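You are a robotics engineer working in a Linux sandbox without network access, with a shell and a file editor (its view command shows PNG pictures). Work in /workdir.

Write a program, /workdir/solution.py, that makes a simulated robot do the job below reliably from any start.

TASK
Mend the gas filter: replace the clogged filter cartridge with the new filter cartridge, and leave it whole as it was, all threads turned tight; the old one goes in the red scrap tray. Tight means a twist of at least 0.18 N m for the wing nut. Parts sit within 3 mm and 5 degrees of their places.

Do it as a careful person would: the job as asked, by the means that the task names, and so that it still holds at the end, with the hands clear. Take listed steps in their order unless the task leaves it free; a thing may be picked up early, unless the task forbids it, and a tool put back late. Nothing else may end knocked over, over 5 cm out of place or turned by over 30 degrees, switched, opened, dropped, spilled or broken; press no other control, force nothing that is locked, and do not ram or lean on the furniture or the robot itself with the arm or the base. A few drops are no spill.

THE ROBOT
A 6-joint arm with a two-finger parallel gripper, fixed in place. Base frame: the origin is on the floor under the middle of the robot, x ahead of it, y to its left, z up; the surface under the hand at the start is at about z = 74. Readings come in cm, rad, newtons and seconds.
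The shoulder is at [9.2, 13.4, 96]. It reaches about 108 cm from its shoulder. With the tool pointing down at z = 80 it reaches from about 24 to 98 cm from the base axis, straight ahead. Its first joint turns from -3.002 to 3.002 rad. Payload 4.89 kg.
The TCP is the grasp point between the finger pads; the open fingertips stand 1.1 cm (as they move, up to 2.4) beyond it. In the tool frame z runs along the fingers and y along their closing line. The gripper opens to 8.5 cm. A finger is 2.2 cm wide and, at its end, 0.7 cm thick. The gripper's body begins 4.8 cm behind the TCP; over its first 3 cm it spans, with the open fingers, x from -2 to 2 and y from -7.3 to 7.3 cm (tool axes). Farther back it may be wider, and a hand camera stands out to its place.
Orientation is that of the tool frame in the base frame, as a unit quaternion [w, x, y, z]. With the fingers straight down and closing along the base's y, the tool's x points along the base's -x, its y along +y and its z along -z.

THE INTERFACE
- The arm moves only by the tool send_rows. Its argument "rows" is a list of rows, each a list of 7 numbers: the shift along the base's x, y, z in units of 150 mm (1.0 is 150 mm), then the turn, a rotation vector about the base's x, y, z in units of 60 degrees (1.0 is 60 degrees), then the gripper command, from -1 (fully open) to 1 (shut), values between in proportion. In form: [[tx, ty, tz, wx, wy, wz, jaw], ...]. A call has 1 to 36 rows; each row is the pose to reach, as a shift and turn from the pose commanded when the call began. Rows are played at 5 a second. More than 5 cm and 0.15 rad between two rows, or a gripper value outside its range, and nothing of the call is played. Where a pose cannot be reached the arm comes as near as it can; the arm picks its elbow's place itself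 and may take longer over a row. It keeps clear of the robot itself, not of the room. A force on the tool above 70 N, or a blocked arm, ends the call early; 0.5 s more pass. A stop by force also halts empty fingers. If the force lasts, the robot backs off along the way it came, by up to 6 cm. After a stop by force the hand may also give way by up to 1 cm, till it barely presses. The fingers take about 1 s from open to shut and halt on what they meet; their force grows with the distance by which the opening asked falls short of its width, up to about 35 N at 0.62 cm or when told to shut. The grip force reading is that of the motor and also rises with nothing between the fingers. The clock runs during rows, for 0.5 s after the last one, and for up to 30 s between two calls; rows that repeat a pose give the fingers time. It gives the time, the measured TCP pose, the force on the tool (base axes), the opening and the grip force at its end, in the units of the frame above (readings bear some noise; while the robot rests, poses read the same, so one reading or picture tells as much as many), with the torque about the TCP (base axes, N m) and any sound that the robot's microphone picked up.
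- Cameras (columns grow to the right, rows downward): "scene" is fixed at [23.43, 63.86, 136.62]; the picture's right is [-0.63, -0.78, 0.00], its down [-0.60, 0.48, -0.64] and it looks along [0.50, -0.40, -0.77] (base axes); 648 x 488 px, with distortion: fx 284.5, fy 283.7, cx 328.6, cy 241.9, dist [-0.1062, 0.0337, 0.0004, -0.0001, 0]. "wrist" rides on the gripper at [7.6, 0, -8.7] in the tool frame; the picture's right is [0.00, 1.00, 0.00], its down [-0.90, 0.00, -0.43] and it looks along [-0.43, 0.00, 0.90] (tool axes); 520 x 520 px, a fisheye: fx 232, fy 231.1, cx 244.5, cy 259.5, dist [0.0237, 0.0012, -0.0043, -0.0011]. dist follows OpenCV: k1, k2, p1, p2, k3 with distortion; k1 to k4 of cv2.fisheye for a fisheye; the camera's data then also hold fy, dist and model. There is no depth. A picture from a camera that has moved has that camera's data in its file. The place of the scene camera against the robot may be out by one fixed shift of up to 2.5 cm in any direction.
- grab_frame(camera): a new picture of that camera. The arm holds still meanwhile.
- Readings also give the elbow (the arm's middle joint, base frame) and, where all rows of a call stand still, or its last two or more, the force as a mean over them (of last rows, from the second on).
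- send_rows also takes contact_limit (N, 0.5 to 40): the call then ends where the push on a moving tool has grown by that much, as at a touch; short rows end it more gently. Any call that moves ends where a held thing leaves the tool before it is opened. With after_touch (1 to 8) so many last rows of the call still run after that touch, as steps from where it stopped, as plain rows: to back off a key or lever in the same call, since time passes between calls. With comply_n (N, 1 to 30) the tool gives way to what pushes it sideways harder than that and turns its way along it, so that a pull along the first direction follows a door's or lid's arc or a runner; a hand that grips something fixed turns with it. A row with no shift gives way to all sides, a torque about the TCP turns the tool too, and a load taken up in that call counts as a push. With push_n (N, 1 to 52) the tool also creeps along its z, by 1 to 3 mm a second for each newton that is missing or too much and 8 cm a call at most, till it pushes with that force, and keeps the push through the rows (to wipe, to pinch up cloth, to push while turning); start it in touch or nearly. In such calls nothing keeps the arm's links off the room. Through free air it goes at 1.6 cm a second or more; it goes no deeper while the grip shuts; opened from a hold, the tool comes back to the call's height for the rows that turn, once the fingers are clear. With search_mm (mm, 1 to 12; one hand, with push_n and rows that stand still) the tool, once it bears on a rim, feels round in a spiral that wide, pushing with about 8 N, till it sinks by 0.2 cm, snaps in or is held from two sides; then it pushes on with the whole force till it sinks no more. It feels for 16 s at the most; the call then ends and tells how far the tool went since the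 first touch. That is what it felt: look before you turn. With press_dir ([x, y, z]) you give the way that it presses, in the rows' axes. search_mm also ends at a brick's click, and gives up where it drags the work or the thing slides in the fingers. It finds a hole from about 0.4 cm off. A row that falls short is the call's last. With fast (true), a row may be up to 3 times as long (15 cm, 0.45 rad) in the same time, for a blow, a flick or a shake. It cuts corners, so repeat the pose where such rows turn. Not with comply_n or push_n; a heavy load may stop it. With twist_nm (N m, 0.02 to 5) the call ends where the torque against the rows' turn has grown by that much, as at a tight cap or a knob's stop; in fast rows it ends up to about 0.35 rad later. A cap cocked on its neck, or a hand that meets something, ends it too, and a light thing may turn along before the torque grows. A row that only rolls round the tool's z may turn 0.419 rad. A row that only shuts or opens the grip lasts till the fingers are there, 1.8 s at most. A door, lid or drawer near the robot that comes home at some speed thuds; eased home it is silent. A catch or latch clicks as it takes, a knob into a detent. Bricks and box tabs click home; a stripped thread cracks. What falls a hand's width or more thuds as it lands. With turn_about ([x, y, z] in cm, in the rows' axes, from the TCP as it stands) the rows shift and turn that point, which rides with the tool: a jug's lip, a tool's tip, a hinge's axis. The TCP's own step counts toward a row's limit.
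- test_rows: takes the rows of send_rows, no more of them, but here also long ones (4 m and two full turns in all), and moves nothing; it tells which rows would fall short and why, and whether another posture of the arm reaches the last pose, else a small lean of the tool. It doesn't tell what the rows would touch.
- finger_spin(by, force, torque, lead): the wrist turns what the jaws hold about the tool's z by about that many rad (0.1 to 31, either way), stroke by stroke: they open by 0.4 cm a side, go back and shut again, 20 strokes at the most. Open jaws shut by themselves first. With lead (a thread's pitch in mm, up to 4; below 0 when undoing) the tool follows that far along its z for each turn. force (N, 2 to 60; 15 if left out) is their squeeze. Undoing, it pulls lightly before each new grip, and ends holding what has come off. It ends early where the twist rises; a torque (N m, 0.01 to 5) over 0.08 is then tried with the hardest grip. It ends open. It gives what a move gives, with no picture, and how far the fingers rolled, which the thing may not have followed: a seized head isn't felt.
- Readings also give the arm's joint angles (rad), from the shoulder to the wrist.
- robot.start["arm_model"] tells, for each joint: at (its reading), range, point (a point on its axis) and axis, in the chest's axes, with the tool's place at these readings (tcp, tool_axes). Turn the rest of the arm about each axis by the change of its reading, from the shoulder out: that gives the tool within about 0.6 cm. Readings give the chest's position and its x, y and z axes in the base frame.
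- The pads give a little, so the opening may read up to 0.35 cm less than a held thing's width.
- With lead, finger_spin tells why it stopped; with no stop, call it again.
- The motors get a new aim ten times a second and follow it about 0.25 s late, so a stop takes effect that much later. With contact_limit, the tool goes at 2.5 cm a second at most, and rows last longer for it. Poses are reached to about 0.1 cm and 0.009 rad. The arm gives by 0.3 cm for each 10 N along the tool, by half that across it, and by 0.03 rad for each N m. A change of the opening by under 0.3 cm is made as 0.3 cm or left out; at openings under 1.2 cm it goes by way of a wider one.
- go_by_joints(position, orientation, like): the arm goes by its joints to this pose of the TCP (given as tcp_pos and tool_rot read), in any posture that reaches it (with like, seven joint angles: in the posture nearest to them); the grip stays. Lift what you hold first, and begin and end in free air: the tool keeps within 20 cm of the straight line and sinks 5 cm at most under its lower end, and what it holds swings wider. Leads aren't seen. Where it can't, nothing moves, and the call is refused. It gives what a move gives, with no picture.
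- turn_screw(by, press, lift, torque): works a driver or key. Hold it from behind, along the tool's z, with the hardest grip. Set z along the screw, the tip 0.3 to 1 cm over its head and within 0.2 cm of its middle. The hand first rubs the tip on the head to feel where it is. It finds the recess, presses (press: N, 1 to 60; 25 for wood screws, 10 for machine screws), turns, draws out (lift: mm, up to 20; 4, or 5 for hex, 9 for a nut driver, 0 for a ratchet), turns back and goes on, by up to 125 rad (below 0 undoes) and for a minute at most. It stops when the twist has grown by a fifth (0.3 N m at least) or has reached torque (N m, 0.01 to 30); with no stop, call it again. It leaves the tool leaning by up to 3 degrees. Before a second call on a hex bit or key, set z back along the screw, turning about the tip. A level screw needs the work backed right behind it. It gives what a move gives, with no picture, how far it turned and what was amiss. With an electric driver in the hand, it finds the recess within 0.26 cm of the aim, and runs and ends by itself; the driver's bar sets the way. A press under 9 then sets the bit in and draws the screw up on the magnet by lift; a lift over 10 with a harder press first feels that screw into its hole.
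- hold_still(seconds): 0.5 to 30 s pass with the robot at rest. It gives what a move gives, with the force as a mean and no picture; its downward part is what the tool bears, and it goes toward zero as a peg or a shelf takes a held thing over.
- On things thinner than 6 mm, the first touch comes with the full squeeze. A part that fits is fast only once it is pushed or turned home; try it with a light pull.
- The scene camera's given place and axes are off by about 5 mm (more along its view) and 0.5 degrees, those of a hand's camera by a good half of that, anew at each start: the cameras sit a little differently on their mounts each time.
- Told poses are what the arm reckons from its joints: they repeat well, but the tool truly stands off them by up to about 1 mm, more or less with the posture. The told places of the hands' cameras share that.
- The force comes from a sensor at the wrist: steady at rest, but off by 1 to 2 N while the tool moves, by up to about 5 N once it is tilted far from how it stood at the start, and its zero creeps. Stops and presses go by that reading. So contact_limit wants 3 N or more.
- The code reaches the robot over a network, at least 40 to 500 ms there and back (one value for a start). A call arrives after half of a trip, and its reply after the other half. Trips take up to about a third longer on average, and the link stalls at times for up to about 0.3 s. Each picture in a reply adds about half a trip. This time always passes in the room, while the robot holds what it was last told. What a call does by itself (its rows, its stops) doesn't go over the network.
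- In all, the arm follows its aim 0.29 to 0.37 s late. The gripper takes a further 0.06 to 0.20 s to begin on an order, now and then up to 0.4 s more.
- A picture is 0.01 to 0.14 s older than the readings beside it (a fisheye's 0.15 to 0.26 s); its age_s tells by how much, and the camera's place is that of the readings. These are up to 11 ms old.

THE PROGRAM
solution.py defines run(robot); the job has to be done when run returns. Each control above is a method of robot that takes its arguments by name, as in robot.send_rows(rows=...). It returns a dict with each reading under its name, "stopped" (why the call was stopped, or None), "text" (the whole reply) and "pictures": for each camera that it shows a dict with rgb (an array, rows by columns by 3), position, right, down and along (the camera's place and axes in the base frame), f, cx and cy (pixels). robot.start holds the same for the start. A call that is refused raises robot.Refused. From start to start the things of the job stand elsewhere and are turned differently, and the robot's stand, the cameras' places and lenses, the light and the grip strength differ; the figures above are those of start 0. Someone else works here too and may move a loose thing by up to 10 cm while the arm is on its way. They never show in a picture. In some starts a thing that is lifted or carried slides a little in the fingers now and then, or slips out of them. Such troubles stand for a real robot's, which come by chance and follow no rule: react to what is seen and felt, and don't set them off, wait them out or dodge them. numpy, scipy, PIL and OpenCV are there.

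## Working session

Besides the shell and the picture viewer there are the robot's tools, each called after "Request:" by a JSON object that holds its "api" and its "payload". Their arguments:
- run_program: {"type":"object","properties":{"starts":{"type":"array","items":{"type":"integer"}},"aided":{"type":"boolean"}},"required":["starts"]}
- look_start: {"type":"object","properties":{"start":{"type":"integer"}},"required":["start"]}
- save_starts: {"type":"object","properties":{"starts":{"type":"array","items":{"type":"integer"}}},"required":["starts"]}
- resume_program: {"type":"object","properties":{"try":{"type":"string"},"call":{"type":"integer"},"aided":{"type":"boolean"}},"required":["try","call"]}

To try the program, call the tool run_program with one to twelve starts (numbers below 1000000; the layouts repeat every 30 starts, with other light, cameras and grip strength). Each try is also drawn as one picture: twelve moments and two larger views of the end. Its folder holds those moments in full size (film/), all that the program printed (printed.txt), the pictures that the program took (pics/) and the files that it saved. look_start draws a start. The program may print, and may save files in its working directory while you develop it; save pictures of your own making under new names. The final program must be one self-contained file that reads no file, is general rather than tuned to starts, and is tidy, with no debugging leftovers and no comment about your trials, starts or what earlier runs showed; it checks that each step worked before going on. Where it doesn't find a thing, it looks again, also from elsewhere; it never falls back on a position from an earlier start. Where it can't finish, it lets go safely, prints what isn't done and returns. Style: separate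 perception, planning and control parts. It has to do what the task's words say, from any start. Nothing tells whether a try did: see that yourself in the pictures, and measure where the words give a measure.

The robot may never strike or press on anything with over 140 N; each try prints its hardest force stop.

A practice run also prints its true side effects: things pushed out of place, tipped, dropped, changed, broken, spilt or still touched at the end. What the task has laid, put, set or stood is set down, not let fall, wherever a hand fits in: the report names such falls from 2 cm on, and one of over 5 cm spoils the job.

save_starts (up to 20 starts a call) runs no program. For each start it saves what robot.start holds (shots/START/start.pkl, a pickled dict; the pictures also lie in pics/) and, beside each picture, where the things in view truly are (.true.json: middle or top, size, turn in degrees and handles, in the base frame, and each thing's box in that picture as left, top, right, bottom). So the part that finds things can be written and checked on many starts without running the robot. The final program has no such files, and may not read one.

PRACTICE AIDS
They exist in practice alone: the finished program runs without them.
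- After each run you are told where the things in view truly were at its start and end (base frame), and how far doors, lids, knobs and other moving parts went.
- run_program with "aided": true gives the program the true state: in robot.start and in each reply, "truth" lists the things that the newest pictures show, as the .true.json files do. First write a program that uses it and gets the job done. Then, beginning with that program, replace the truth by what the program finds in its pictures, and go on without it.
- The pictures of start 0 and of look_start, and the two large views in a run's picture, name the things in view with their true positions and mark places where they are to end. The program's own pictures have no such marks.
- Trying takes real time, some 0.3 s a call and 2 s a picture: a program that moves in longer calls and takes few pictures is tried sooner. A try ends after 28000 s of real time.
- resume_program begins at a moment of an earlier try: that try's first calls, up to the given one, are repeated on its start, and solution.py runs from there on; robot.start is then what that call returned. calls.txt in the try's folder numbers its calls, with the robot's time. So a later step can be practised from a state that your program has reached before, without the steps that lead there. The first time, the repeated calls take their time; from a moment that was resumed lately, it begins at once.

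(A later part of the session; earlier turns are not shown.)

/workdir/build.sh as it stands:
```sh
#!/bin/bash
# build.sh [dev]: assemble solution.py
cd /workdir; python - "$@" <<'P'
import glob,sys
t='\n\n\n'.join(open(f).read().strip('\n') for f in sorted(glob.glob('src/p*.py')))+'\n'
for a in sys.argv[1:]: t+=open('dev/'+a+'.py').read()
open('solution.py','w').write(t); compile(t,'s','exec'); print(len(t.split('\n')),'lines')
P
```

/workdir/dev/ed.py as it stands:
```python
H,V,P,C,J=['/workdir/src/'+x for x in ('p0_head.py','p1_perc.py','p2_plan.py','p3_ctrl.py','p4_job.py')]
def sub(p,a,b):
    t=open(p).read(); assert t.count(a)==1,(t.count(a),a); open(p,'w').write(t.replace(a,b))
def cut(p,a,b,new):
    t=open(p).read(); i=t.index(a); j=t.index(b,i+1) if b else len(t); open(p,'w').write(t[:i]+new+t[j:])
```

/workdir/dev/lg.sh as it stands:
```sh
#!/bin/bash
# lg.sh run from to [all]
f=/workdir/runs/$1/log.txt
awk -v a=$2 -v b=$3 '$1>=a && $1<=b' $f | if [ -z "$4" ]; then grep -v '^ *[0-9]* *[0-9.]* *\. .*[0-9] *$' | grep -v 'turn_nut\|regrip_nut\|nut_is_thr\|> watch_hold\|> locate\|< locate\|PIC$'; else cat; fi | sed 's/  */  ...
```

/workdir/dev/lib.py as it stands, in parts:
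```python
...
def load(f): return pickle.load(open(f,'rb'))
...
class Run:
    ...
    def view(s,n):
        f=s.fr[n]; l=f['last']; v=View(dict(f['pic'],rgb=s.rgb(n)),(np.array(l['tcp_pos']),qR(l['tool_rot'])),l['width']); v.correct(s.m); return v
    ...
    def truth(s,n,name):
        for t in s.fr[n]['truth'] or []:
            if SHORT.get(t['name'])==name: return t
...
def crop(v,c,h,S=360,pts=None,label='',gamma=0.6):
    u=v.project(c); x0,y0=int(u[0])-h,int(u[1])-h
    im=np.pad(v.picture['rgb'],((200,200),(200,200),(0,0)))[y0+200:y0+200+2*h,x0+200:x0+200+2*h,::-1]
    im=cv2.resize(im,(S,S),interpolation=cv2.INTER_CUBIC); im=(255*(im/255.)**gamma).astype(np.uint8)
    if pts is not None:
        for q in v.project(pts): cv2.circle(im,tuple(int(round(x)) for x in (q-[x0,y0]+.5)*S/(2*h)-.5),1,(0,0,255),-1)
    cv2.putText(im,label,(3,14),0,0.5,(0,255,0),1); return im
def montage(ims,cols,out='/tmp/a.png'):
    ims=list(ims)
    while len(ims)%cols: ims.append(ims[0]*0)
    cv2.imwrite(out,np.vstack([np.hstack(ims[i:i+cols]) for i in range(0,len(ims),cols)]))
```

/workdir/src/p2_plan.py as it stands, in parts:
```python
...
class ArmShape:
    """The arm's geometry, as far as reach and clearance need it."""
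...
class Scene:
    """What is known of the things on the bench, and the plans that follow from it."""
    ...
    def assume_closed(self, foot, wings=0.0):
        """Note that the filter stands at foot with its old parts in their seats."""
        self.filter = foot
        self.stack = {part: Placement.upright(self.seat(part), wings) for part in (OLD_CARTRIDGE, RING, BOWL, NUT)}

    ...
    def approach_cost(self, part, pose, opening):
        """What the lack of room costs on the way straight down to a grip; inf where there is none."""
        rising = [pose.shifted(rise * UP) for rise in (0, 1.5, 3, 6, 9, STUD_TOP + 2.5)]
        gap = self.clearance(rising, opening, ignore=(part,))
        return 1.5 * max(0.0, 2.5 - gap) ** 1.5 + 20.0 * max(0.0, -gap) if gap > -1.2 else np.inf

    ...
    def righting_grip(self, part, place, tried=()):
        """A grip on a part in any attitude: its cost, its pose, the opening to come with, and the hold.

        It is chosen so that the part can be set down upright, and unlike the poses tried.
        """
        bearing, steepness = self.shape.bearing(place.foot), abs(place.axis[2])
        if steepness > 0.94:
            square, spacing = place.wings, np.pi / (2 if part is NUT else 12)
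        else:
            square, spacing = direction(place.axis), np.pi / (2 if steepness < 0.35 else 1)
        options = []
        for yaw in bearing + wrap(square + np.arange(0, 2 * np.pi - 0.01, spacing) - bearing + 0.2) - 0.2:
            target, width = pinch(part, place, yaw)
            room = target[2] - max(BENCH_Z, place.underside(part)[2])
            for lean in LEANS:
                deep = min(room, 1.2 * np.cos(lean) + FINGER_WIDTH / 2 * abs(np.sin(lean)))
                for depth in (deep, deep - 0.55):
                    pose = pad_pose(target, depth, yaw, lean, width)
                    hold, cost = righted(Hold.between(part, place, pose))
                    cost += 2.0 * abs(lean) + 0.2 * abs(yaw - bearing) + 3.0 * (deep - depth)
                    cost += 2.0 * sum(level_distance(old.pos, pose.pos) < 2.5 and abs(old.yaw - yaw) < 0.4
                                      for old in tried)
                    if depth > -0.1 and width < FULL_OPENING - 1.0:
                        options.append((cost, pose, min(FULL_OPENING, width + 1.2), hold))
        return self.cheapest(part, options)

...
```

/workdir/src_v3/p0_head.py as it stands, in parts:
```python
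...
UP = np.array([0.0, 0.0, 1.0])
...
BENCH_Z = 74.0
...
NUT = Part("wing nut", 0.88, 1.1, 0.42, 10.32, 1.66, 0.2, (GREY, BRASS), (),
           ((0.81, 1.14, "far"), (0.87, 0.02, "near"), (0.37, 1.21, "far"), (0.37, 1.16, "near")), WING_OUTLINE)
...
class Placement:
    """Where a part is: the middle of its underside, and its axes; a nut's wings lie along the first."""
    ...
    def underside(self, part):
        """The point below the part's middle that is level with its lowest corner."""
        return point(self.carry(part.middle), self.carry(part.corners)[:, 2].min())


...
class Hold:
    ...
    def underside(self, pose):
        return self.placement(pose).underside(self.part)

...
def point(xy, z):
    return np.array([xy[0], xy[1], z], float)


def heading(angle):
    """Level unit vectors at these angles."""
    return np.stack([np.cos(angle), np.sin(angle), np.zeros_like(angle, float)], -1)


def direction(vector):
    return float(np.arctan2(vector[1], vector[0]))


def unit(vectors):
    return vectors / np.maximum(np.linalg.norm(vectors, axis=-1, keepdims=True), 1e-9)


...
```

Request:
{"api": "run_program", "payload": {"starts": [2,4,7,12,14,19,21,27], "aided": true}}

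```text
start 2: the program ran to its end; ended at 1060 s after 469 calls; force stops 0; side effects: none; picture: runs/040_start2/film.png
truly, at the start (base frame, cm): new filter cartridge middle [67.8, 55.4, 76.2], turned -106.0 degrees; filter bowl middle [59.5, 50.0, 81.3], turned -90.0 degrees; wing nut middle [59.5, 50.0, 85.4], turned -90.0 degrees; scrap top [54.9, 23.9, 74.4], turned -55.0 degrees
truly, at the end (base frame, cm): filter bowl middle [59.5, 50.0, 81.3], turned -89.0 degrees; wing nut middle [59.5, 50.0, 85.4], turned 79.0 degrees; clogged filter cartridge middle [55.0, 23.9, 76.6], turned -90.0 degrees; scrap top [54.9, 23.9, 74.4], turned -55.0 degrees; red scrap tray middle [54.9, 23.9, 75.5], turned -55.0 degrees; filter leaflet middle [84.4, 51.2, 87.3], turned -82.0 degrees
The filter is mended.

start 4: the program ran to its end; ended at 773 s after 365 calls; force stops 0; side effects: none; picture: runs/040_start4/film.png
truly, at the start (base frame, cm): new filter cartridge middle [44.0, 62.5, 76.2], turned 175.0 degrees; filter bowl middle [59.5, 50.0, 81.3], turned -90.0 degrees; wing nut middle [59.5, 50.0, 85.4], turned -90.0 degrees; scrap top [48.3, 34.0, 74.4], turned -100.0 degrees
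truly, at the end (base frame, cm): filter bowl middle [59.5, 50.0, 81.3], turned -104.0 degrees; wing nut middle [59.5, 50.0, 85.4], turned -101.0 degrees; clogged filter cartridge middle [48.5, 34.5, 76.6], turned -120.0 degrees; scrap top [48.3, 34.0, 74.4], turned -100.0 degrees; red scrap tray middle [48.3, 34.0, 75.5], turned -100.0 degrees; filter leaflet middle [78.2, 61.5, 87.3], turned -90.0 degrees
The filter is mended.

start 7: the program ran to its end; ended at 1598 s after 800 calls; force stops 0; side effects: gf clogged was dropped, not set down; picture: runs/040_start7/film.png
truly, at the start (base frame, cm): new filter cartridge middle [49.4, 68.9, 76.2], turned 167.0 degrees; filter bowl middle [59.5, 55.0, 81.3], turned -90.0 degrees; wing nut middle [59.5, 55.0, 85.4], turned -90.0 degrees; scrap top [49.8, 36.2, 74.4], turned -70.0 degrees; red scrap tray middle [49.8, 36.2, 75.5], turned -70.0 degrees
truly, at the end (base frame, cm): filter bowl middle [59.5, 55.0, 81.3], turned -104.0 degrees; wing nut middle [59.5, 55.0, 85.4], turned 80.0 degrees; clogged filter cartridge middle [49.5, 36.4, 76.6], turned -104.0 degrees; scrap top [49.8, 36.2, 74.4], turned -70.0 degrees; red scrap tray middle [49.8, 36.2, 75.5], turned -70.0 degrees
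The filter is mended.

start 12: the program ran to its end; ended at 1075 s after 473 calls; force stops 0; side effects: none; picture: runs/040_start12/film.png
truly, at the start (base frame, cm): new filter cartridge middle [45.4, 55.3, 76.2], turned 32.0 degrees; filter bowl middle [54.5, 50.0, 81.3], turned -90.0 degrees; wing nut middle [54.5, 50.0, 85.4], turned -90.0 degrees; scrap top [52.2, 26.9, 74.4], turned -109.0 degrees; red scrap tray middle [52.2, 26.9, 75.5], turned -109.0 degrees
truly, at the end (base frame, cm): filter bowl middle [54.5, 50.0, 81.3], turned -100.0 degrees; wing nut middle [54.5, 50.0, 85.4], turned 77.0 degrees; clogged filter cartridge middle [51.5, 27.1, 76.6], turned -120.0 degrees; scrap top [52.2, 26.9, 74.4], turned -109.0 degrees; red scrap tray middle [52.2, 26.9, 75.5], turned -109.0 degrees; filter leaflet middle [76.5, 61.4, 87.3], turned -73.0 degrees
The filter is mended.

start 14: the program ran to its end; ended at 1580 s after 731 calls; force stops 0; side effects: gf clogged was dropped, not set down; picture: runs/040_start14/film.png
truly, at the start (base frame, cm): new filter cartridge middle [71.0, 62.6, 76.2], turned 108.0 degrees; filter bowl middle [59.5, 55.0, 81.3], turned -90.0 degrees; wing nut middle [59.5, 55.0, 85.4], turned -90.0 degrees; scrap top [59.8, 28.5, 74.4], turned -74.0 degrees; red scrap tray middle [59.8, 28.5, 75.5], turned -74.0 degrees
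truly, at the end (base frame, cm): filter bowl middle [59.5, 55.0, 81.3], turned -7.0 degrees; wing nut middle [59.5, 55.0, 85.4], turned 30.0 degrees; clogged filter cartridge middle [60.0, 28.4, 76.6], turned -95.0 degrees; scrap top [59.9, 28.9, 74.4], turned -73.0 degrees; red scrap tray middle [59.9, 28.9, 75.5], turned -73.0 degrees; filter leaflet middle [91.3, 47.6, 87.3], turned -93.0 degrees
The filter is mended.

start 19: the program ran to its end; ended at 1002 s after 446 calls; force stops 0; side effects: gf bowl on the floor; picture: runs/040_start19/film.png
truly, at the start (base frame, cm): new filter cartridge middle [59.4, 68.5, 76.2], turned -29.0 degrees; filter bowl middle [54.5, 50.0, 81.3], turned -90.0 degrees; wing nut middle [54.5, 50.0, 85.4], turned -90.0 degrees; scrap top [43.0, 26.4, 74.4], turned -78.0 degrees
truly, at the end (base frame, cm): new filter cartridge middle [54.5, 50.0, 80.6], turned 9.0 degrees; swarf catcher ring middle [54.5, 50.0, 83.3], turned -135.0 degrees; filter bowl middle [-145.6, -24.0, 2.8], turned -150.0 degrees; wing nut middle [42.5, 49.8, 75.1], turned 94.0 degrees; clogged filter cartridge middle [43.0, 26.5, 76.6], turned -90.0 degrees; scrap top [43.0, 26.4, 74.4], turned -78.0 degrees; ear defenders middle [90.0, -2.0, 78.1], turned -60.0 degrees; red scrap tray middle [43.0, 26.4, 75.5], turned -78.0 degrees
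Stopped: the filter bowl cannot be reached. Not done: fit the bowl; fit and tighten the wing nut; check the tray.

start 21: the program ran to its end; ended at 877 s after 468 calls; force stops 0; side effects: none; picture: runs/040_start21/film.png
truly, at the start (base frame, cm): new filter cartridge middle [46.9, 24.8, 76.2], turned -11.0 degrees; filter bowl middle [59.5, 40.0, 81.3], turned -90.0 degrees; wing nut middle [59.5, 40.0, 85.4], turned -90.0 degrees; scrap top [58.3, 24.6, 74.4], turned -102.0 degrees
truly, at the end (base frame, cm): filter bowl middle [59.5, 40.0, 81.3], turned -103.0 degrees; wing nut middle [59.5, 40.0, 85.4], turned -101.0 degrees; clogged filter cartridge middle [58.1, 24.5, 76.6], turned -126.0 degrees; scrap top [58.3, 24.6, 74.4], turned -102.0 degrees; red scrap tray middle [58.3, 24.6, 75.5], turned -102.0 degrees; filter leaflet middle [83.0, 40.9, 87.3], turned -75.0 degrees
The filter is mended.

start 27: the program ran to its end; ended at 716 s after 396 calls; force stops 0; side effects: none; picture: runs/040_start27/film.png
truly, at the start (base frame, cm): new filter cartridge middle [66.2, 75.1, 76.2], turned -14.0 degrees; filter bowl middle [64.5, 50.0, 81.3], turned -90.0 degrees; wing nut middle [64.5, 50.0, 85.4], turned -90.0 degrees; scrap top [59.8, 22.5, 74.4], turned -101.0 degrees
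truly, at the end (base frame, cm): filter bowl middle [64.5, 49.9, 81.3], turned -89.0 degrees; wing nut middle [64.5, 50.0, 85.4], turned -98.0 degrees; clogged filter cartridge middle [59.9, 22.5, 76.6], turned -120.0 degrees; scrap top [59.8, 22.5, 74.4], turned -101.0 degrees; red scrap tray middle [59.8, 22.5, 75.5], turned -101.0 degrees; filter leaflet middle [88.6, 44.2, 87.3], turned -109.0 degrees
The filter is mended.
```

```bash
cd /workdir; for s in 7 14 19; do echo == $s; grep "INJECT\|left the tool\|> transfer\|> fetch\|< search\|< find_on\|! fetch\|SHORT\|heard" runs/040_start$s/log.txt | sed 's/  */ /g; s/F \[.*STOP//' | cut -c1-120; done; for s in 2 4 12 21 27; do echo -n "$s: "; grep -c INJECT runs/040_start$s/log.txt; done
```

```text
== 7
 19 30.0 > transfer nut park
 114 206.6 > transfer bowl park
 120 221.5 INJECT
 121 224.6 . 10 [42.85, 62.21, 94.28] y46 F [-0.5, 0.6, 0.5] T 0.0 w 6.52 g 0.0 heard: thud
 136 253.4 < search Pl([44.79 61.35 74.00] w1)
 138 258.4 > fetch bowl Pl([44.79 61.35 74.00] w1)
 161 310.6 < search Pl([40.66 63.19 74.00] w-6)
 180 343.0 > transfer ring park
 193 369.5 > transfer clogged put_in_tray
 199 383.6 INJECT
 200 387.1 . 12 [49.59, 36.33, 91.33] y46 F [-1.6, 0.1, 0.4] T 0.02 w 4.9 g 0.0 heard: thud
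 215 416.3 < search Pl([50.30 36.23 74.00] w40)
 215 416.3 > fetch clogged Pl([50.30 36.23 74.00] w40)
 238 474.2 < search Pl([32.05 56.15 74.00] w-3)
 258 508.8 > transfer new put_on_post
 277 545.7 > transfer ring put_on_post
 295 576.7 > transfer bowl put_on_post
 303 588.6 INJECT
 319 621.0 < search Pl([40.55 63.08 74.00] w-1)
 340 659.9 > transfer nut fit_nut
 350 676.7 INJECT
 372 720.2 < search Pl([53.67 58.39 75.00] w-117 t92 h154)
 372 720.2 > fetch nut Pl([53.67 58.39 75.00] w-117 t92 h154)
 378 739.7 . 3 [51.26, 59.65, 76.19] y159  stopped in row 2: the held thing left the tool; the commanded pose is now the
 378 739.7 ! fetch PartLost 
 399 780.6 < search Pl([54.58 59.64 74.50] w22 t35 h-74)
 399 780.6 > fetch nut Pl([54.58 59.64 74.50] w22 t35 h-74)
 402 794.4 ! fetch PartLost 
 423 834.3 < search Pl([54.57 59.59 74.49] w21 t34 h-75)
 423 834.3 > fetch nut Pl([54.57 59.59 74.49] w21 t34 h-75)
 425 841.1 ! fetch PartLost 
 446 880.1 < search Pl([54.53 59.57 74.58] w25 t30 h-78)
 446 880.1 > fetch nut Pl([54.53 59.57 74.58] w25 t30 h-78)
 448 888.4 ! fetch PartLost 
 469 928.5 < search Pl([54.65 59.61 74.58] w25 t30 h-82)
 469 928.5 > fetch nut Pl([54.65 59.61 74.58] w25 t30 h-82)
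 471 935.9 ! fetch PartLost 
 492 975.2 < search Pl([54.55 59.66 74.54] w22 t38 h-72)
 492 975.2 > fetch nut Pl([54.55 59.66 74.54] w22 t38 h-72)
 494 984.3 ! fetch PartLost 
 515 1024.4 < search Pl([54.57 59.66 74.53] w22 t37 h-74)
 515 1024.4 > fetch nut Pl([54.57 59.66 74.53] w22 t37 h-74)
 517 1032.0 ! fetch PartLost 
 538 1071.1 < search Pl([54.56 59.58 74.48] w22 t33 h-74)
 538 1071.1 > fetch nut Pl([54.56 59.58 74.48] w22 t33 h-74)
 540 1079.4 ! fetch PartLost 
 561 1119.2 < search Pl([54.64 59.65 74.50] w21 t35 h-79)
 561 1119.2 > fetch nut Pl([54.64 59.65 74.50] w21 t35 h-79)
 563 1126.7 ! fetch PartLost 
 584 1165.4 < search Pl([54.64 59.63 74.49] w21 t34 h-75)
 584 1165.4 > fetch nut Pl([54.64 59.63 74.49] w21 t34 h-75)
 586 1173.5 ! fetch PartLost 
 607 1213.4 < search Pl([54.55 59.33 74.00] w-138)
 607 1213.4 > fetch nut Pl([54.55 59.33 74.00] w-138)
 611 1224.8 ! fetch PartLost 
 632 1265.7 < search Pl([54.59 60.68 74.00] w93)
 632 1265.7 > fetch nut Pl([54.59 60.68 74.00] w93)
 656 1324.3 < search Pl([49.99 49.45 74.37] w88)
 673 1358.3 < search Pl([50.04 49.50 74.00] w87)
== 14
 19 32.6 > transfer nut park
 114 218.6 INJECT
 130 252.1 < search Pl([47.28 55.24 74.00] w100)
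 153 299.1 < search Pl([53.46 59.96 74.00] w73)
 153 299.1 > fetch nut Pl([53.46 59.96 74.00] w73)
 178 361.6 < search Pl([47.19 55.20 74.00] w73)
 195 396.2 > transfer bowl park
 201 410.6 INJECT
 202 413.7 . 8 [50.09, 46.15, 94.27] y46 F [0.0, -0.3, 0.6] T 0.03 w 6.52 g 0.0 heard: thud
 217 445.4 < search Pl([52.08 48.19 74.00] w13)
 219 450.6 > fetch bowl Pl([52.08 48.19 74.00] w13)
 242 506.6 < search Pl([48.65 44.81 74.00] w13)
 261 542.3 > transfer ring park
 274 569.2 > transfer clogged put_in_tray
 280 584.8 INJECT
 281 589.5 . 16 [59.97, 28.41, 87.11] y46 F [1.1, -0.6, 1.6] T 0.01 w 4.88 g 0.2 heard: thud
 296 620.7 < search Pl([61.51 28.35 74.00] w-29)
 296 620.7 > fetch clogged Pl([61.51 28.35 74.00] w-29)
 319 684.8 < search Pl([44.58 65.20 74.00] w16)
 339 725.0 > transfer new put_on_post
 358 764.9 > transfer ring put_on_post
 376 798.8 > transfer bowl put_on_post
 386 816.0 INJECT
 396 838.3 < find_on_filter Pl([59.40 55.46 79.49] w-1 t19 h-120)
 396 838.3 > fetch bowl Pl([59.40 55.46 79.49] w-1 t19 h-120)
 398 848.3 ! fetch PartLost 
 533 1154.7 < search Pl([60.15 49.10 78.76] w-143 t62 h120)
 535 1161.8 > fetch bowl Pl([57.50 53.60 81.51] w-143 t118 h-60)
 537 1169.5 ! fetch PartLost 
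 546 1186.8 < find_on_filter Pl([60.00 54.76 79.49] w1 t19 h120)
 546 1186.8 > fetch bowl Pl([60.00 54.76 79.49] w1 t19 h120)
 570 1250.4 < search Pl([48.65 44.66 74.00] w0)
 591 1293.3 > transfer nut fit_nut
 607 1325.6 INJECT
 617 1343.3 < find_on_filter Pl([59.51 55.01 84.94] w114)
== 19
 19 37.0 > transfer nut park
 114 234.8 INJECT
 115 238.5 . 10 [42.52, 49.89, 83.9] y112 F [-0.6, -0.8, -0.4] T 0.0 w 2.76 g 0.0 heard: thud
 130 270.6 < search Pl([42.50 49.86 74.00] w96)
 147 307.1 > transfer bowl park
 153 322.1 INJECT
 154 326.0 . 11 [43.52, 60.43, 90.08] y46 F [-0.5, -0.9, 0.1] T 0.02 w 6.52 g 0.0 heard: thud
 169 359.4 < search Pl([42.88 61.15 74.00] w-1)
 188 398.5 > transfer ring park
 192 407.5 INJECT
 202 430.8 < find_on_filter Pl([54.49 50.05 82.80] w0)
 215 462.5 > transfer clogged put_in_tray
 231 500.3 > transfer new put_on_post
 250 543.5 > transfer ring put_on_post
 260 563.6 INJECT
 261 566.5 . 6 [55.1, 41.14, 89.21] y40 F [-0.2, -1.6, 0.0] T 0.01 w 4.08 g 0.2 heard: thud
 282 613.6 < search Pl([55.29 38.63 74.00] w11)
 300 649.3 > transfer bowl put_on_post
 310 668.7 INJECT
 311 672.2 . 9 [51.29, 52.9, 94.34] y49 F [-0.4, -1.2, -0.4] T 0.01 w 6.56 g 0.1 heard: thud
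 312 673.8 . 1 [51.29, 52.91, 94.33] y49 F [-0.97, -1.03, -0.54] T 0.01 w 7.16 g 0.0 heard: thud, thud, thud, thud
 422 938.4 < search Pl([52.21 -21.46 76.69] w97 t84 h7)
 422 938.4 > fetch bowl Pl([52.21 -21.46 76.69] w97 t84 h7)
 428 962.3 ! fetch PartLost 
 443 996.4 < search Pl([53.84 -21.46 76.48] w117 t68 h15)
 443 996.4 > fetch bowl Pl([53.84 -21.46 76.48] w117 t68 h15)
 443 996.4 ! fetch NoWay the filter bowl cannot be reached
2: 2
4: 2
12: 4
21: 4
27: 2
```

```bash
cd /workdir; dev/lg.sh 040_start7 370 612 a | grep -A4 "> fetch\|PIC.*nut" | grep -v "^--\|find\|search\|recover\|let_go\|release\|PIC$\|examine\|likely" | awk '/fetch|contact|nut\[/ || p{print} {p=/> fetch/}' | sed 's/STOP.*/STOP/' | cut -c1-130; cat > dev/t24.py <<'P'
from lib import *
R=Run('040_start7'); ims=[]
for n in (419,421,423):
    v=R.view(n); ims.append(crop(v,np.array([54.6,59.6,75]),70,S=420,label=str(n)))
montage(ims,3); print(R.filter,[R.truth(n,'nut') for n in (372,423)])
P
dev/py dev/t24.py
```

```text
 372 720.2 > fetch nut Pl([53.67 58.39 75.00] w-117 t92 h154)
 373 726.9 . 26 [48.96 56.95 87.12] y92 F [-0.6 -0.4 -2.0] T 0.03 w 5.44 g 0.0 
 375 734.4 . 19 contact [51.3 59.66 76.64] y159 F [-1.3 -0.2 -0.5] T 0.09 w 5.44 g 0.0 
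 376 737.1 . 10 contact [51.28 59.64 75.98] y159 F [-1.0 -1.0 -0.2] T 0.14 w 5.44 g 0.0 STOP
 383 747.2 PIC nut[54.4 59.3 75.3] y59 t26
 399 780.6 > fetch nut Pl([54.58 59.64 74.50] w22 t35 h-74)
 400 787.3 . 26 [54.7 59.01 89.99] y99 F [-1.5 -0.3 -0.1] T 0.02 w 5.65 g 0.1 
 402 794.4 . 24 contact [54.76 58.88 78.36] y106 F [-2.0 -0.2 -0.3] T 0.01 w 5.65 g 0.0 STOP
 402 794.4 ! fetch PartLost 
 423 834.3 > fetch nut Pl([54.57 59.59 74.49] w21 t34 h-75)
 424 836.5 . 4 [54.81 58.77 87.04] y-76 F [-1.04 -0.78 -0.09] T -0.03 w 5.62 g 0.1 
 425 841.1 . 24 contact [54.78 58.77 80.22] y-76 F [-1.2 -0.5 0.1] T 0.01 w 5.62 g 0.1 STOP
 425 841.1 ! fetch PartLost 
 446 880.1 > fetch nut Pl([54.53 59.57 74.58] w25 t30 h-78)
 447 883.8 . 11 [54.71 58.92 87.03] y102 F [-0.89 -1.08 -0.63] T 0.0 w 5.62 g 0.1 
 448 888.4 . 24 contact [54.68 58.91 80.21] y102 F [-1.5 -1.0 1.1] T 0.0 w 5.62 g 0.0 STOP
 448 888.4 ! fetch PartLost 
 469 928.5 > fetch nut Pl([54.65 59.61 74.58] w25 t30 h-82)
 470 931.1 . 6 [54.63 59.42 87.14] y-84 F [-0.66 -1.22 -1.07] T 0.04 w 5.51 g 0.1 
 471 935.9 . 24 contact [54.68 59.46 79.93] y-84 F [-1.1 -0.2 -1.0] T 0.01 w 5.51 g 0.0 STOP
 471 935.9 ! fetch PartLost 
 492 975.2 > fetch nut Pl([54.55 59.66 74.54] w22 t38 h-72)
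 493 978.9 . 11 [54.91 58.78 87.02] y108 F [-0.86 -0.87 -1.06] T -0.01 w 5.62 g 0.0 
 494 984.3 . 24 contact [54.87 58.8 78.48] y109 F [-2.2 -0.8 -0.9] T 0.0 w 5.62 g 0.1 STOP
 494 984.3 ! fetch PartLost 
 515 1024.4 > fetch nut Pl([54.57 59.66 74.53] w22 t37 h-74)
 516 1026.6 . 4 [54.82 58.8 87.08] y-74 F [-0.75 -1.56 -0.41] T 0.0 w 5.62 g 0.0 
 517 1032.0 . 24 contact [54.77 58.89 78.31] y-74 F [-2.3 0.4 -1.1] T 0.09 w 5.54 g 0.0 STOP
 517 1032.0 ! fetch PartLost 
 538 1071.1 > fetch nut Pl([54.56 59.58 74.48] w22 t33 h-74)
 539 1074.8 . 11 [54.84 58.73 87.13] y106 F [-0.99 -1.09 -1.28] T 0.0 w 5.65 g 0.1 
 540 1079.4 . 24 contact [54.84 58.78 80.23] y106 F [-1.7 -1.0 0.2] T 0.0 w 5.65 g 0.2 STOP
 540 1079.4 ! fetch PartLost 
 561 1119.2 > fetch nut Pl([54.64 59.65 74.50] w21 t35 h-79)
 562 1121.6 . 5 [54.77 58.75 87.91] y-79 F [-1.34 -0.99 -0.81] T 0.0 w 5.65 g 0.1 
 563 1126.7 . 27 contact [54.77 58.8 80.24] y-79 F [-1.7 -1.0 0.4] T 0.02 w 5.65 g 0.1 STOP
 563 1126.7 ! fetch PartLost 
 584 1165.4 > fetch nut Pl([54.64 59.63 74.49] w21 t34 h-75)
 585 1169.0 . 11 [54.78 58.82 87.0] y105 F [-1.01 -0.64 -0.94] T 0.0 w 5.65 g 0.0 
 586 1173.5 . 24 contact [54.87 58.83 80.22] y105 F [-1.3 -1.3 0.4] T 0.02 w 5.65 g 0.1 STOP
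 586 1173.5 ! fetch PartLost 
 607 1213.4 > fetch nut Pl([54.55 59.33 74.00] w-138)
 608 1216.0 . 5 [54.37 59.49 84.08] y-49 F [-0.99 -0.8 -1.01] T 0.02 w 5.65 g 0.0 
 609 1220.3 . 17 contact [54.39 59.5 77.6] y-49 F [-1.4 -0.4 -0.3] T 0.04 w 5.65 g 0.1 
 610 1223.0 . 10 contact [54.39 59.49 76.57] y-49 F [-0.5 -1.2 -0.4] T 0.03 w 5.65 g 0.0 
[59.39589841 55.02344051 74.        ] [{'name': 'wing nut', 'centre': [52.7, 58.9, 74.9], 'size': [4.4, 1.8, 2.2], 'yaw': -116.0, 'tilt': 90, 'foot_top_z': [73.3, 76.4]}, {'name': 'wing nut', 'centre': [54.4, 59.3, 75.3], 'size': [4.4, 1.8, 2.2], 'yaw': 59.0, 'tilt': 26, 'foot_top_z': [73.6, 77.1]}]
```

View /tmp/a.png

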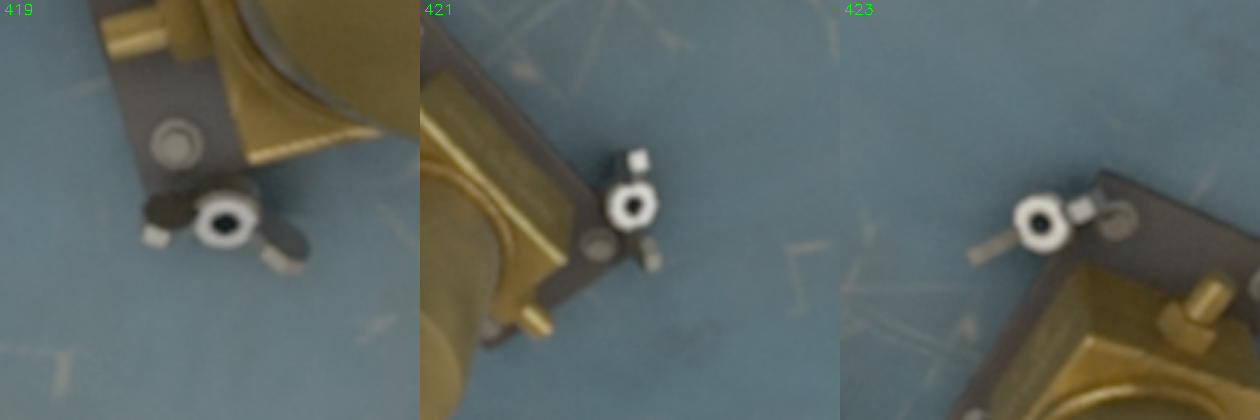

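```bash
cd /workdir; cat > dev/e14.py <<'P'
from ed import *
sub(P,'''direction(place.axis), np.pi / (2 if steepness < 0.35 else 1)''','''direction(place.axis), np.pi / 2''')
sub(P,'''            room = target[2] - max(BENCH_Z, place.underside(part)[2])
''','''            room = target[2] - max(BENCH_Z, place.underside(part)[2])
            askew = steepness * abs(place.axis @ heading(yaw + np.pi / 2))      # 0 where the pads lie flat on it
''')
sub(P,'''0.2 * abs(yaw - bearing) + 3.0 * (deep - depth)
                    cost += 2.0 * sum(''','''0.2 * abs(yaw - bearing) + 3.0 * (deep - depth) + 10.0 * askew
                    cost += 3.0 * sum(''')
P
dev/py dev/e14.py; cat > dev/t25.py <<'P'
from lib import *
sc=Scene(ArmShape(load('/workdir/shots/7/start.pkl'))); sc.assume_closed(point([59.4,55.02],74)); del sc.stack[NUT]; sc.valve_turn=-np.pi/2
ax=np.sin(0.6)*heading(np.radians(-75))+np.cos(0.6)*UP; x=heading(np.radians(22)); x=unit(x-(x@ax)*ax)
pl=Placement(np.array([54.57,59.6,74.5]),np.stack([x,np.cross(ax,x),ax],1)); tried=[]
for i in range(4):
    c,p,o,h=sc.righting_grip(NUT,pl,tried); tried.append(p); print(round(c,1),p.pos.round(1),np.degrees([p.yaw,p.lean,h.lean]).round(),round(o,1),h.stands,sc.approach_cost(NUT,p,o))
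P
dev/py dev/t25.py; cat > dev/cfg.py <<'P'

_DROPS=[1,1,1,1,1,1,1,1]; _P=0.4; _UPTO=11; _NEAR=9
P
./build.sh logger cfg inject
```

```text
7.8 [54.8 58.8 77.1] [105.  -5. -40.] 5.6 True 5.7242404826096
8.1 [54.8 58.8 77.1] [-75.   5.  35.] 5.6 True 5.7242404826096
10.8 [54.8 58.8 77.1] [105.  -5. -40.] 5.6 True 5.7242404826096
11.1 [54.8 58.8 77.1] [-75.   5.  35.] 5.6 True 5.7242404826096
2171 lines
```

Request:
{"api": "run_program", "payload": {"starts": [0,7,15,16,24,26,29,13], "aided": true}}

```text
start 0: the program ran to its end; ended at 1349 s after 648 calls; force stops 0; side effects: gf bowl on the floor; picture: runs/041_start0/film.png
truly, at the start (base frame, cm): new filter cartridge middle [35.7, 69.8, 76.2], turned 162.0 degrees; filter bowl middle [54.5, 50.0, 81.3], turned -90.0 degrees; wing nut middle [54.5, 50.0, 85.4], turned -90.0 degrees; scrap top [53.9, 34.8, 74.4], turned -90.0 degrees; ear defenders middle [90.0, -2.0, 78.1], turned -60.0 degrees
truly, at the end (base frame, cm): new filter cartridge middle [54.5, 50.0, 80.6], turned 141.0 degrees; swarf catcher ring middle [54.5, 50.1, 83.3], turned -59.0 degrees; wing nut middle [42.3, 50.5, 75.1], turned 89.0 degrees; clogged filter cartridge middle [54.0, 35.0, 76.6], turned -104.0 degrees; scrap top [53.9, 34.8, 74.4], turned -90.0 degrees
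Stopped: there is no clear way for the hand. Not done: fit the bowl; fit and tighten the wing nut; check the tray.

start 7: the program ran to its end; ended at 1226 s after 615 calls; force stops 0; side effects: none; picture: runs/041_start7/film.png
truly, at the start (base frame, cm): new filter cartridge middle [49.4, 68.9, 76.2], turned 167.0 degrees; filter bowl middle [59.5, 55.0, 81.3], turned -90.0 degrees; wing nut middle [59.5, 55.0, 85.4], turned -90.0 degrees; scrap top [49.8, 36.2, 74.4], turned -70.0 degrees; red scrap tray middle [49.8, 36.2, 75.5], turned -70.0 degrees
truly, at the end (base frame, cm): filter bowl middle [59.5, 55.0, 81.3], turned 129.0 degrees; wing nut middle [59.5, 55.0, 85.4], turned 78.0 degrees; clogged filter cartridge middle [49.5, 36.4, 76.6], turned 0.0 degrees; scrap top [49.8, 36.2, 74.4], turned -70.0 degrees; red scrap tray middle [49.8, 36.2, 75.5], turned -70.0 degrees
The filter is mended.

start 15: the program ran to its end; ended at 1908 s after 836 calls; force stops 0; side effects: none; picture: runs/041_start15/film.png
truly, at the start (base frame, cm): new filter cartridge middle [66.2, 56.6, 76.2], turned 108.0 degrees; filter bowl middle [64.5, 45.0, 81.3], turned -90.0 degrees; wing nut middle [64.5, 45.0, 85.4], turned -90.0 degrees; scrap top [65.4, 18.5, 74.4], turned -100.0 degrees; red scrap tray middle [65.4, 18.5, 75.5], turned -100.0 degrees
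truly, at the end (base frame, cm): new filter cartridge middle [66.2, 56.6, 76.2], turned 108.0 degrees; filter bowl middle [64.9, 44.7, 82.3], turned -169.0 degrees; wing nut middle [59.4, 45.3, 74.9], turned 107.0 degrees; clogged filter cartridge middle [64.5, 45.0, 80.6], turned -104.0 degrees; scrap top [65.4, 18.5, 74.4], turned -100.0 degrees; filter leaflet middle [85.5, 39.6, 87.3], turned -91.0 degrees; red scrap tray middle [65.4, 18.5, 75.5], turned -100.0 degrees
Stopped: the wing nut could not be put in its place. Not done: take off the wing nut; take off the bowl; take off the ring; put the clogged cartridge in the tray; fit the new cartridge; fit the ring; fit the bowl; fit and tighten the wing nut; check the tray.

start 16: the program ran to its end; ended at 1190 s after 601 calls; force stops 0; side effects: none; picture: runs/041_start16/film.png
truly, at the start (base frame, cm): new filter cartridge middle [52.1, 50.8, 76.2], turned 102.0 degrees; filter bowl middle [64.5, 40.0, 81.3], turned -90.0 degrees; wing nut middle [64.5, 40.0, 85.4], turned -90.0 degrees; scrap top [58.7, 16.6, 74.4], turned -121.0 degrees; red scrap tray middle [58.7, 16.6, 75.5], turned -121.0 degrees
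truly, at the end (base frame, cm): filter bowl middle [64.5, 40.1, 81.3], turned -81.0 degrees; wing nut middle [64.5, 40.0, 85.4], turned 79.0 degrees; clogged filter cartridge middle [58.6, 16.5, 76.6], turned -132.0 degrees; scrap top [58.7, 16.6, 74.4], turned -121.0 degrees; red scrap tray middle [58.7, 16.6, 75.5], turned -121.0 degrees
The filter is mended.

start 24: the program ran to its end; ended at 853 s after 406 calls; force stops 0; side effects: none; picture: runs/041_start24/film.png
truly, at the start (base frame, cm): new filter cartridge middle [45.9, 56.6, 76.2], turned 54.0 degrees; filter bowl middle [54.5, 50.0, 81.3], turned -90.0 degrees; wing nut middle [54.5, 50.0, 85.4], turned -90.0 degrees; scrap top [56.6, 26.8, 74.4], turned -82.0 degrees; red scrap tray middle [56.6, 26.8, 75.5], turned -82.0 degrees; filter leaflet middle [79.4, 52.0, 87.3], turned -78.0 degrees
truly, at the end (base frame, cm): filter bowl middle [54.5, 50.0, 81.3], turned -90.0 degrees; wing nut middle [54.5, 50.0, 85.4], turned -100.0 degrees; clogged filter cartridge middle [56.5, 26.1, 76.6], turned -105.0 degrees; scrap top [56.6, 26.8, 74.4], turned -82.0 degrees; red scrap tray middle [56.6, 26.8, 75.5], turned -82.0 degrees; filter leaflet middle [79.4, 52.0, 87.3], turned -78.0 degrees
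The filter is mended.

start 26: the program ran to its end; ended at 1436 s after 693 calls; force stops 1, the hardest at 70 N; side effects: none; picture: runs/041_start26/film.png
truly, at the start (base frame, cm): new filter cartridge middle [60.8, 74.5, 76.2], turned -170.0 degrees; filter bowl middle [54.5, 50.0, 81.3], turned -90.0 degrees; wing nut middle [54.5, 50.0, 85.4], turned -90.0 degrees; scrap top [53.3, 23.7, 74.4], turned -58.0 degrees; red scrap tray middle [53.3, 23.7, 75.5], turned -58.0 degrees
truly, at the end (base frame, cm): filter bowl middle [54.4, 50.0, 81.3], turned 11.0 degrees; wing nut middle [54.5, 50.0, 85.4], turned -150.0 degrees; clogged filter cartridge middle [53.6, 23.4, 76.6], turned -89.0 degrees; scrap top [53.4, 23.6, 74.4], turned -58.0 degrees; red scrap tray middle [53.4, 23.6, 75.5], turned -58.0 degrees; filter leaflet middle [82.8, 43.8, 87.3], turned -97.0 degrees
The filter is mended.

start 29: the program ran to its end; ended at 1106 s after 592 calls; force stops 0; side effects: none; picture: runs/041_start29/film.png
truly, at the start (base frame, cm): new filter cartridge middle [54.4, 68.3, 76.2], turned -161.0 degrees; filter bowl middle [59.5, 55.0, 81.3], turned -90.0 degrees; wing nut middle [59.5, 55.0, 85.4], turned -90.0 degrees; scrap top [47.4, 40.6, 74.4], turned -95.0 degrees
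truly, at the end (base frame, cm): filter bowl middle [59.5, 55.0, 81.3], turned -57.0 degrees; wing nut middle [59.5, 55.0, 85.4], turned -99.0 degrees; clogged filter cartridge middle [48.0, 40.5, 76.6], turned 49.0 degrees; scrap top [47.4, 40.6, 74.4], turned -95.0 degrees; red scrap tray middle [47.4, 40.6, 75.5], turned -95.0 degrees
The filter is mended.

start 13: the program ran to its end; ended at 1072 s after 526 calls; force stops 0; side effects: none; picture: runs/041_start13/film.png
truly, at the start (base frame, cm): new filter cartridge middle [59.7, -50.0, 76.2], turned 160.0 degrees; filter bowl middle [60.0, -64.5, 81.3], turned -180.0 degrees; wing nut middle [60.0, -64.5, 85.4], turned -180.0 degrees; scrap top [38.2, -53.3, 74.4], turned -158.0 degrees; red scrap tray middle [38.2, -53.3, 75.5], turned -158.0 degrees
truly, at the end (base frame, cm): filter bowl middle [60.0, -64.5, 81.3], turned 161.0 degrees; wing nut middle [60.0, -64.5, 85.4], turned -7.0 degrees; clogged filter cartridge middle [38.0, -52.9, 76.6], turned 180.0 degrees; scrap top [38.2, -53.3, 74.4], turned -158.0 degrees; red scrap tray middle [38.2, -53.3, 75.5], turned -158.0 degrees
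The filter is mended.
```

```bash
cd /workdir; ls; cat build.sh; wc -l src/*.py; ls dev; ls -d tries/* 2>/dev/null | tail -5
```

```text
build.sh
dev
dump.py
mont.py
pics
runs
shots
solution.py
src
src_v1
src_v2
src_v3
start0
#!/bin/bash
# build.sh [dev]: assemble solution.py
cd /workdir; python - "$@" <<'P'
import glob,sys
t='\n\n\n'.join(open(f).read().strip('\n') for f in sorted(glob.glob('src/p*.py')))+'\n'
for a in sys.argv[1:]: t+=open('dev/'+a+'.py').read()
open('solution.py','w').write(t); compile(t,'s','exec'); print(len(t.split('\n')),'lines')
P
  256 src/p0_head.py
  583 src/p1_perc.py
  420 src/p2_plan.py
  127 src/p3_ctrl.py
  672 src/p4_job.py
 2058 total
ba.pkl
ba.py
base.py
cal.pkl
cfg.py
degrade.py
e1.py
e10.py
e11.py
e12.py
e13.py
e14.py
e2.py
e3.py
e4.py
e5.py
e6.py
e7.py
e8.py
e9.py
ed.py
ev.py
fe.py
geo.py
inject.py
lay.py
lg.sh
lib.py
logger.py
margins.py
meas.py
nearby.py
nocomp.py
probe.py
py
scenes.pkl
scenes.py
slips.py
sv.py
t1.py
t10.py
t11.py
t12.py
t13.py
t14.py
t15.py
t16.py
t17.py
t18.py
t19.py
t2.py
t20.py
t21.py
t22.py
t23.py
t24.py
t25.py
t3.py
t4.py
t5.py
t6.py
t7.py
t8.py
t9.py
t_col.py
t_leaf.py
t_moved.py
t_plan.py
t_post.py
t_shots.py
t_sil.py
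view.py
```

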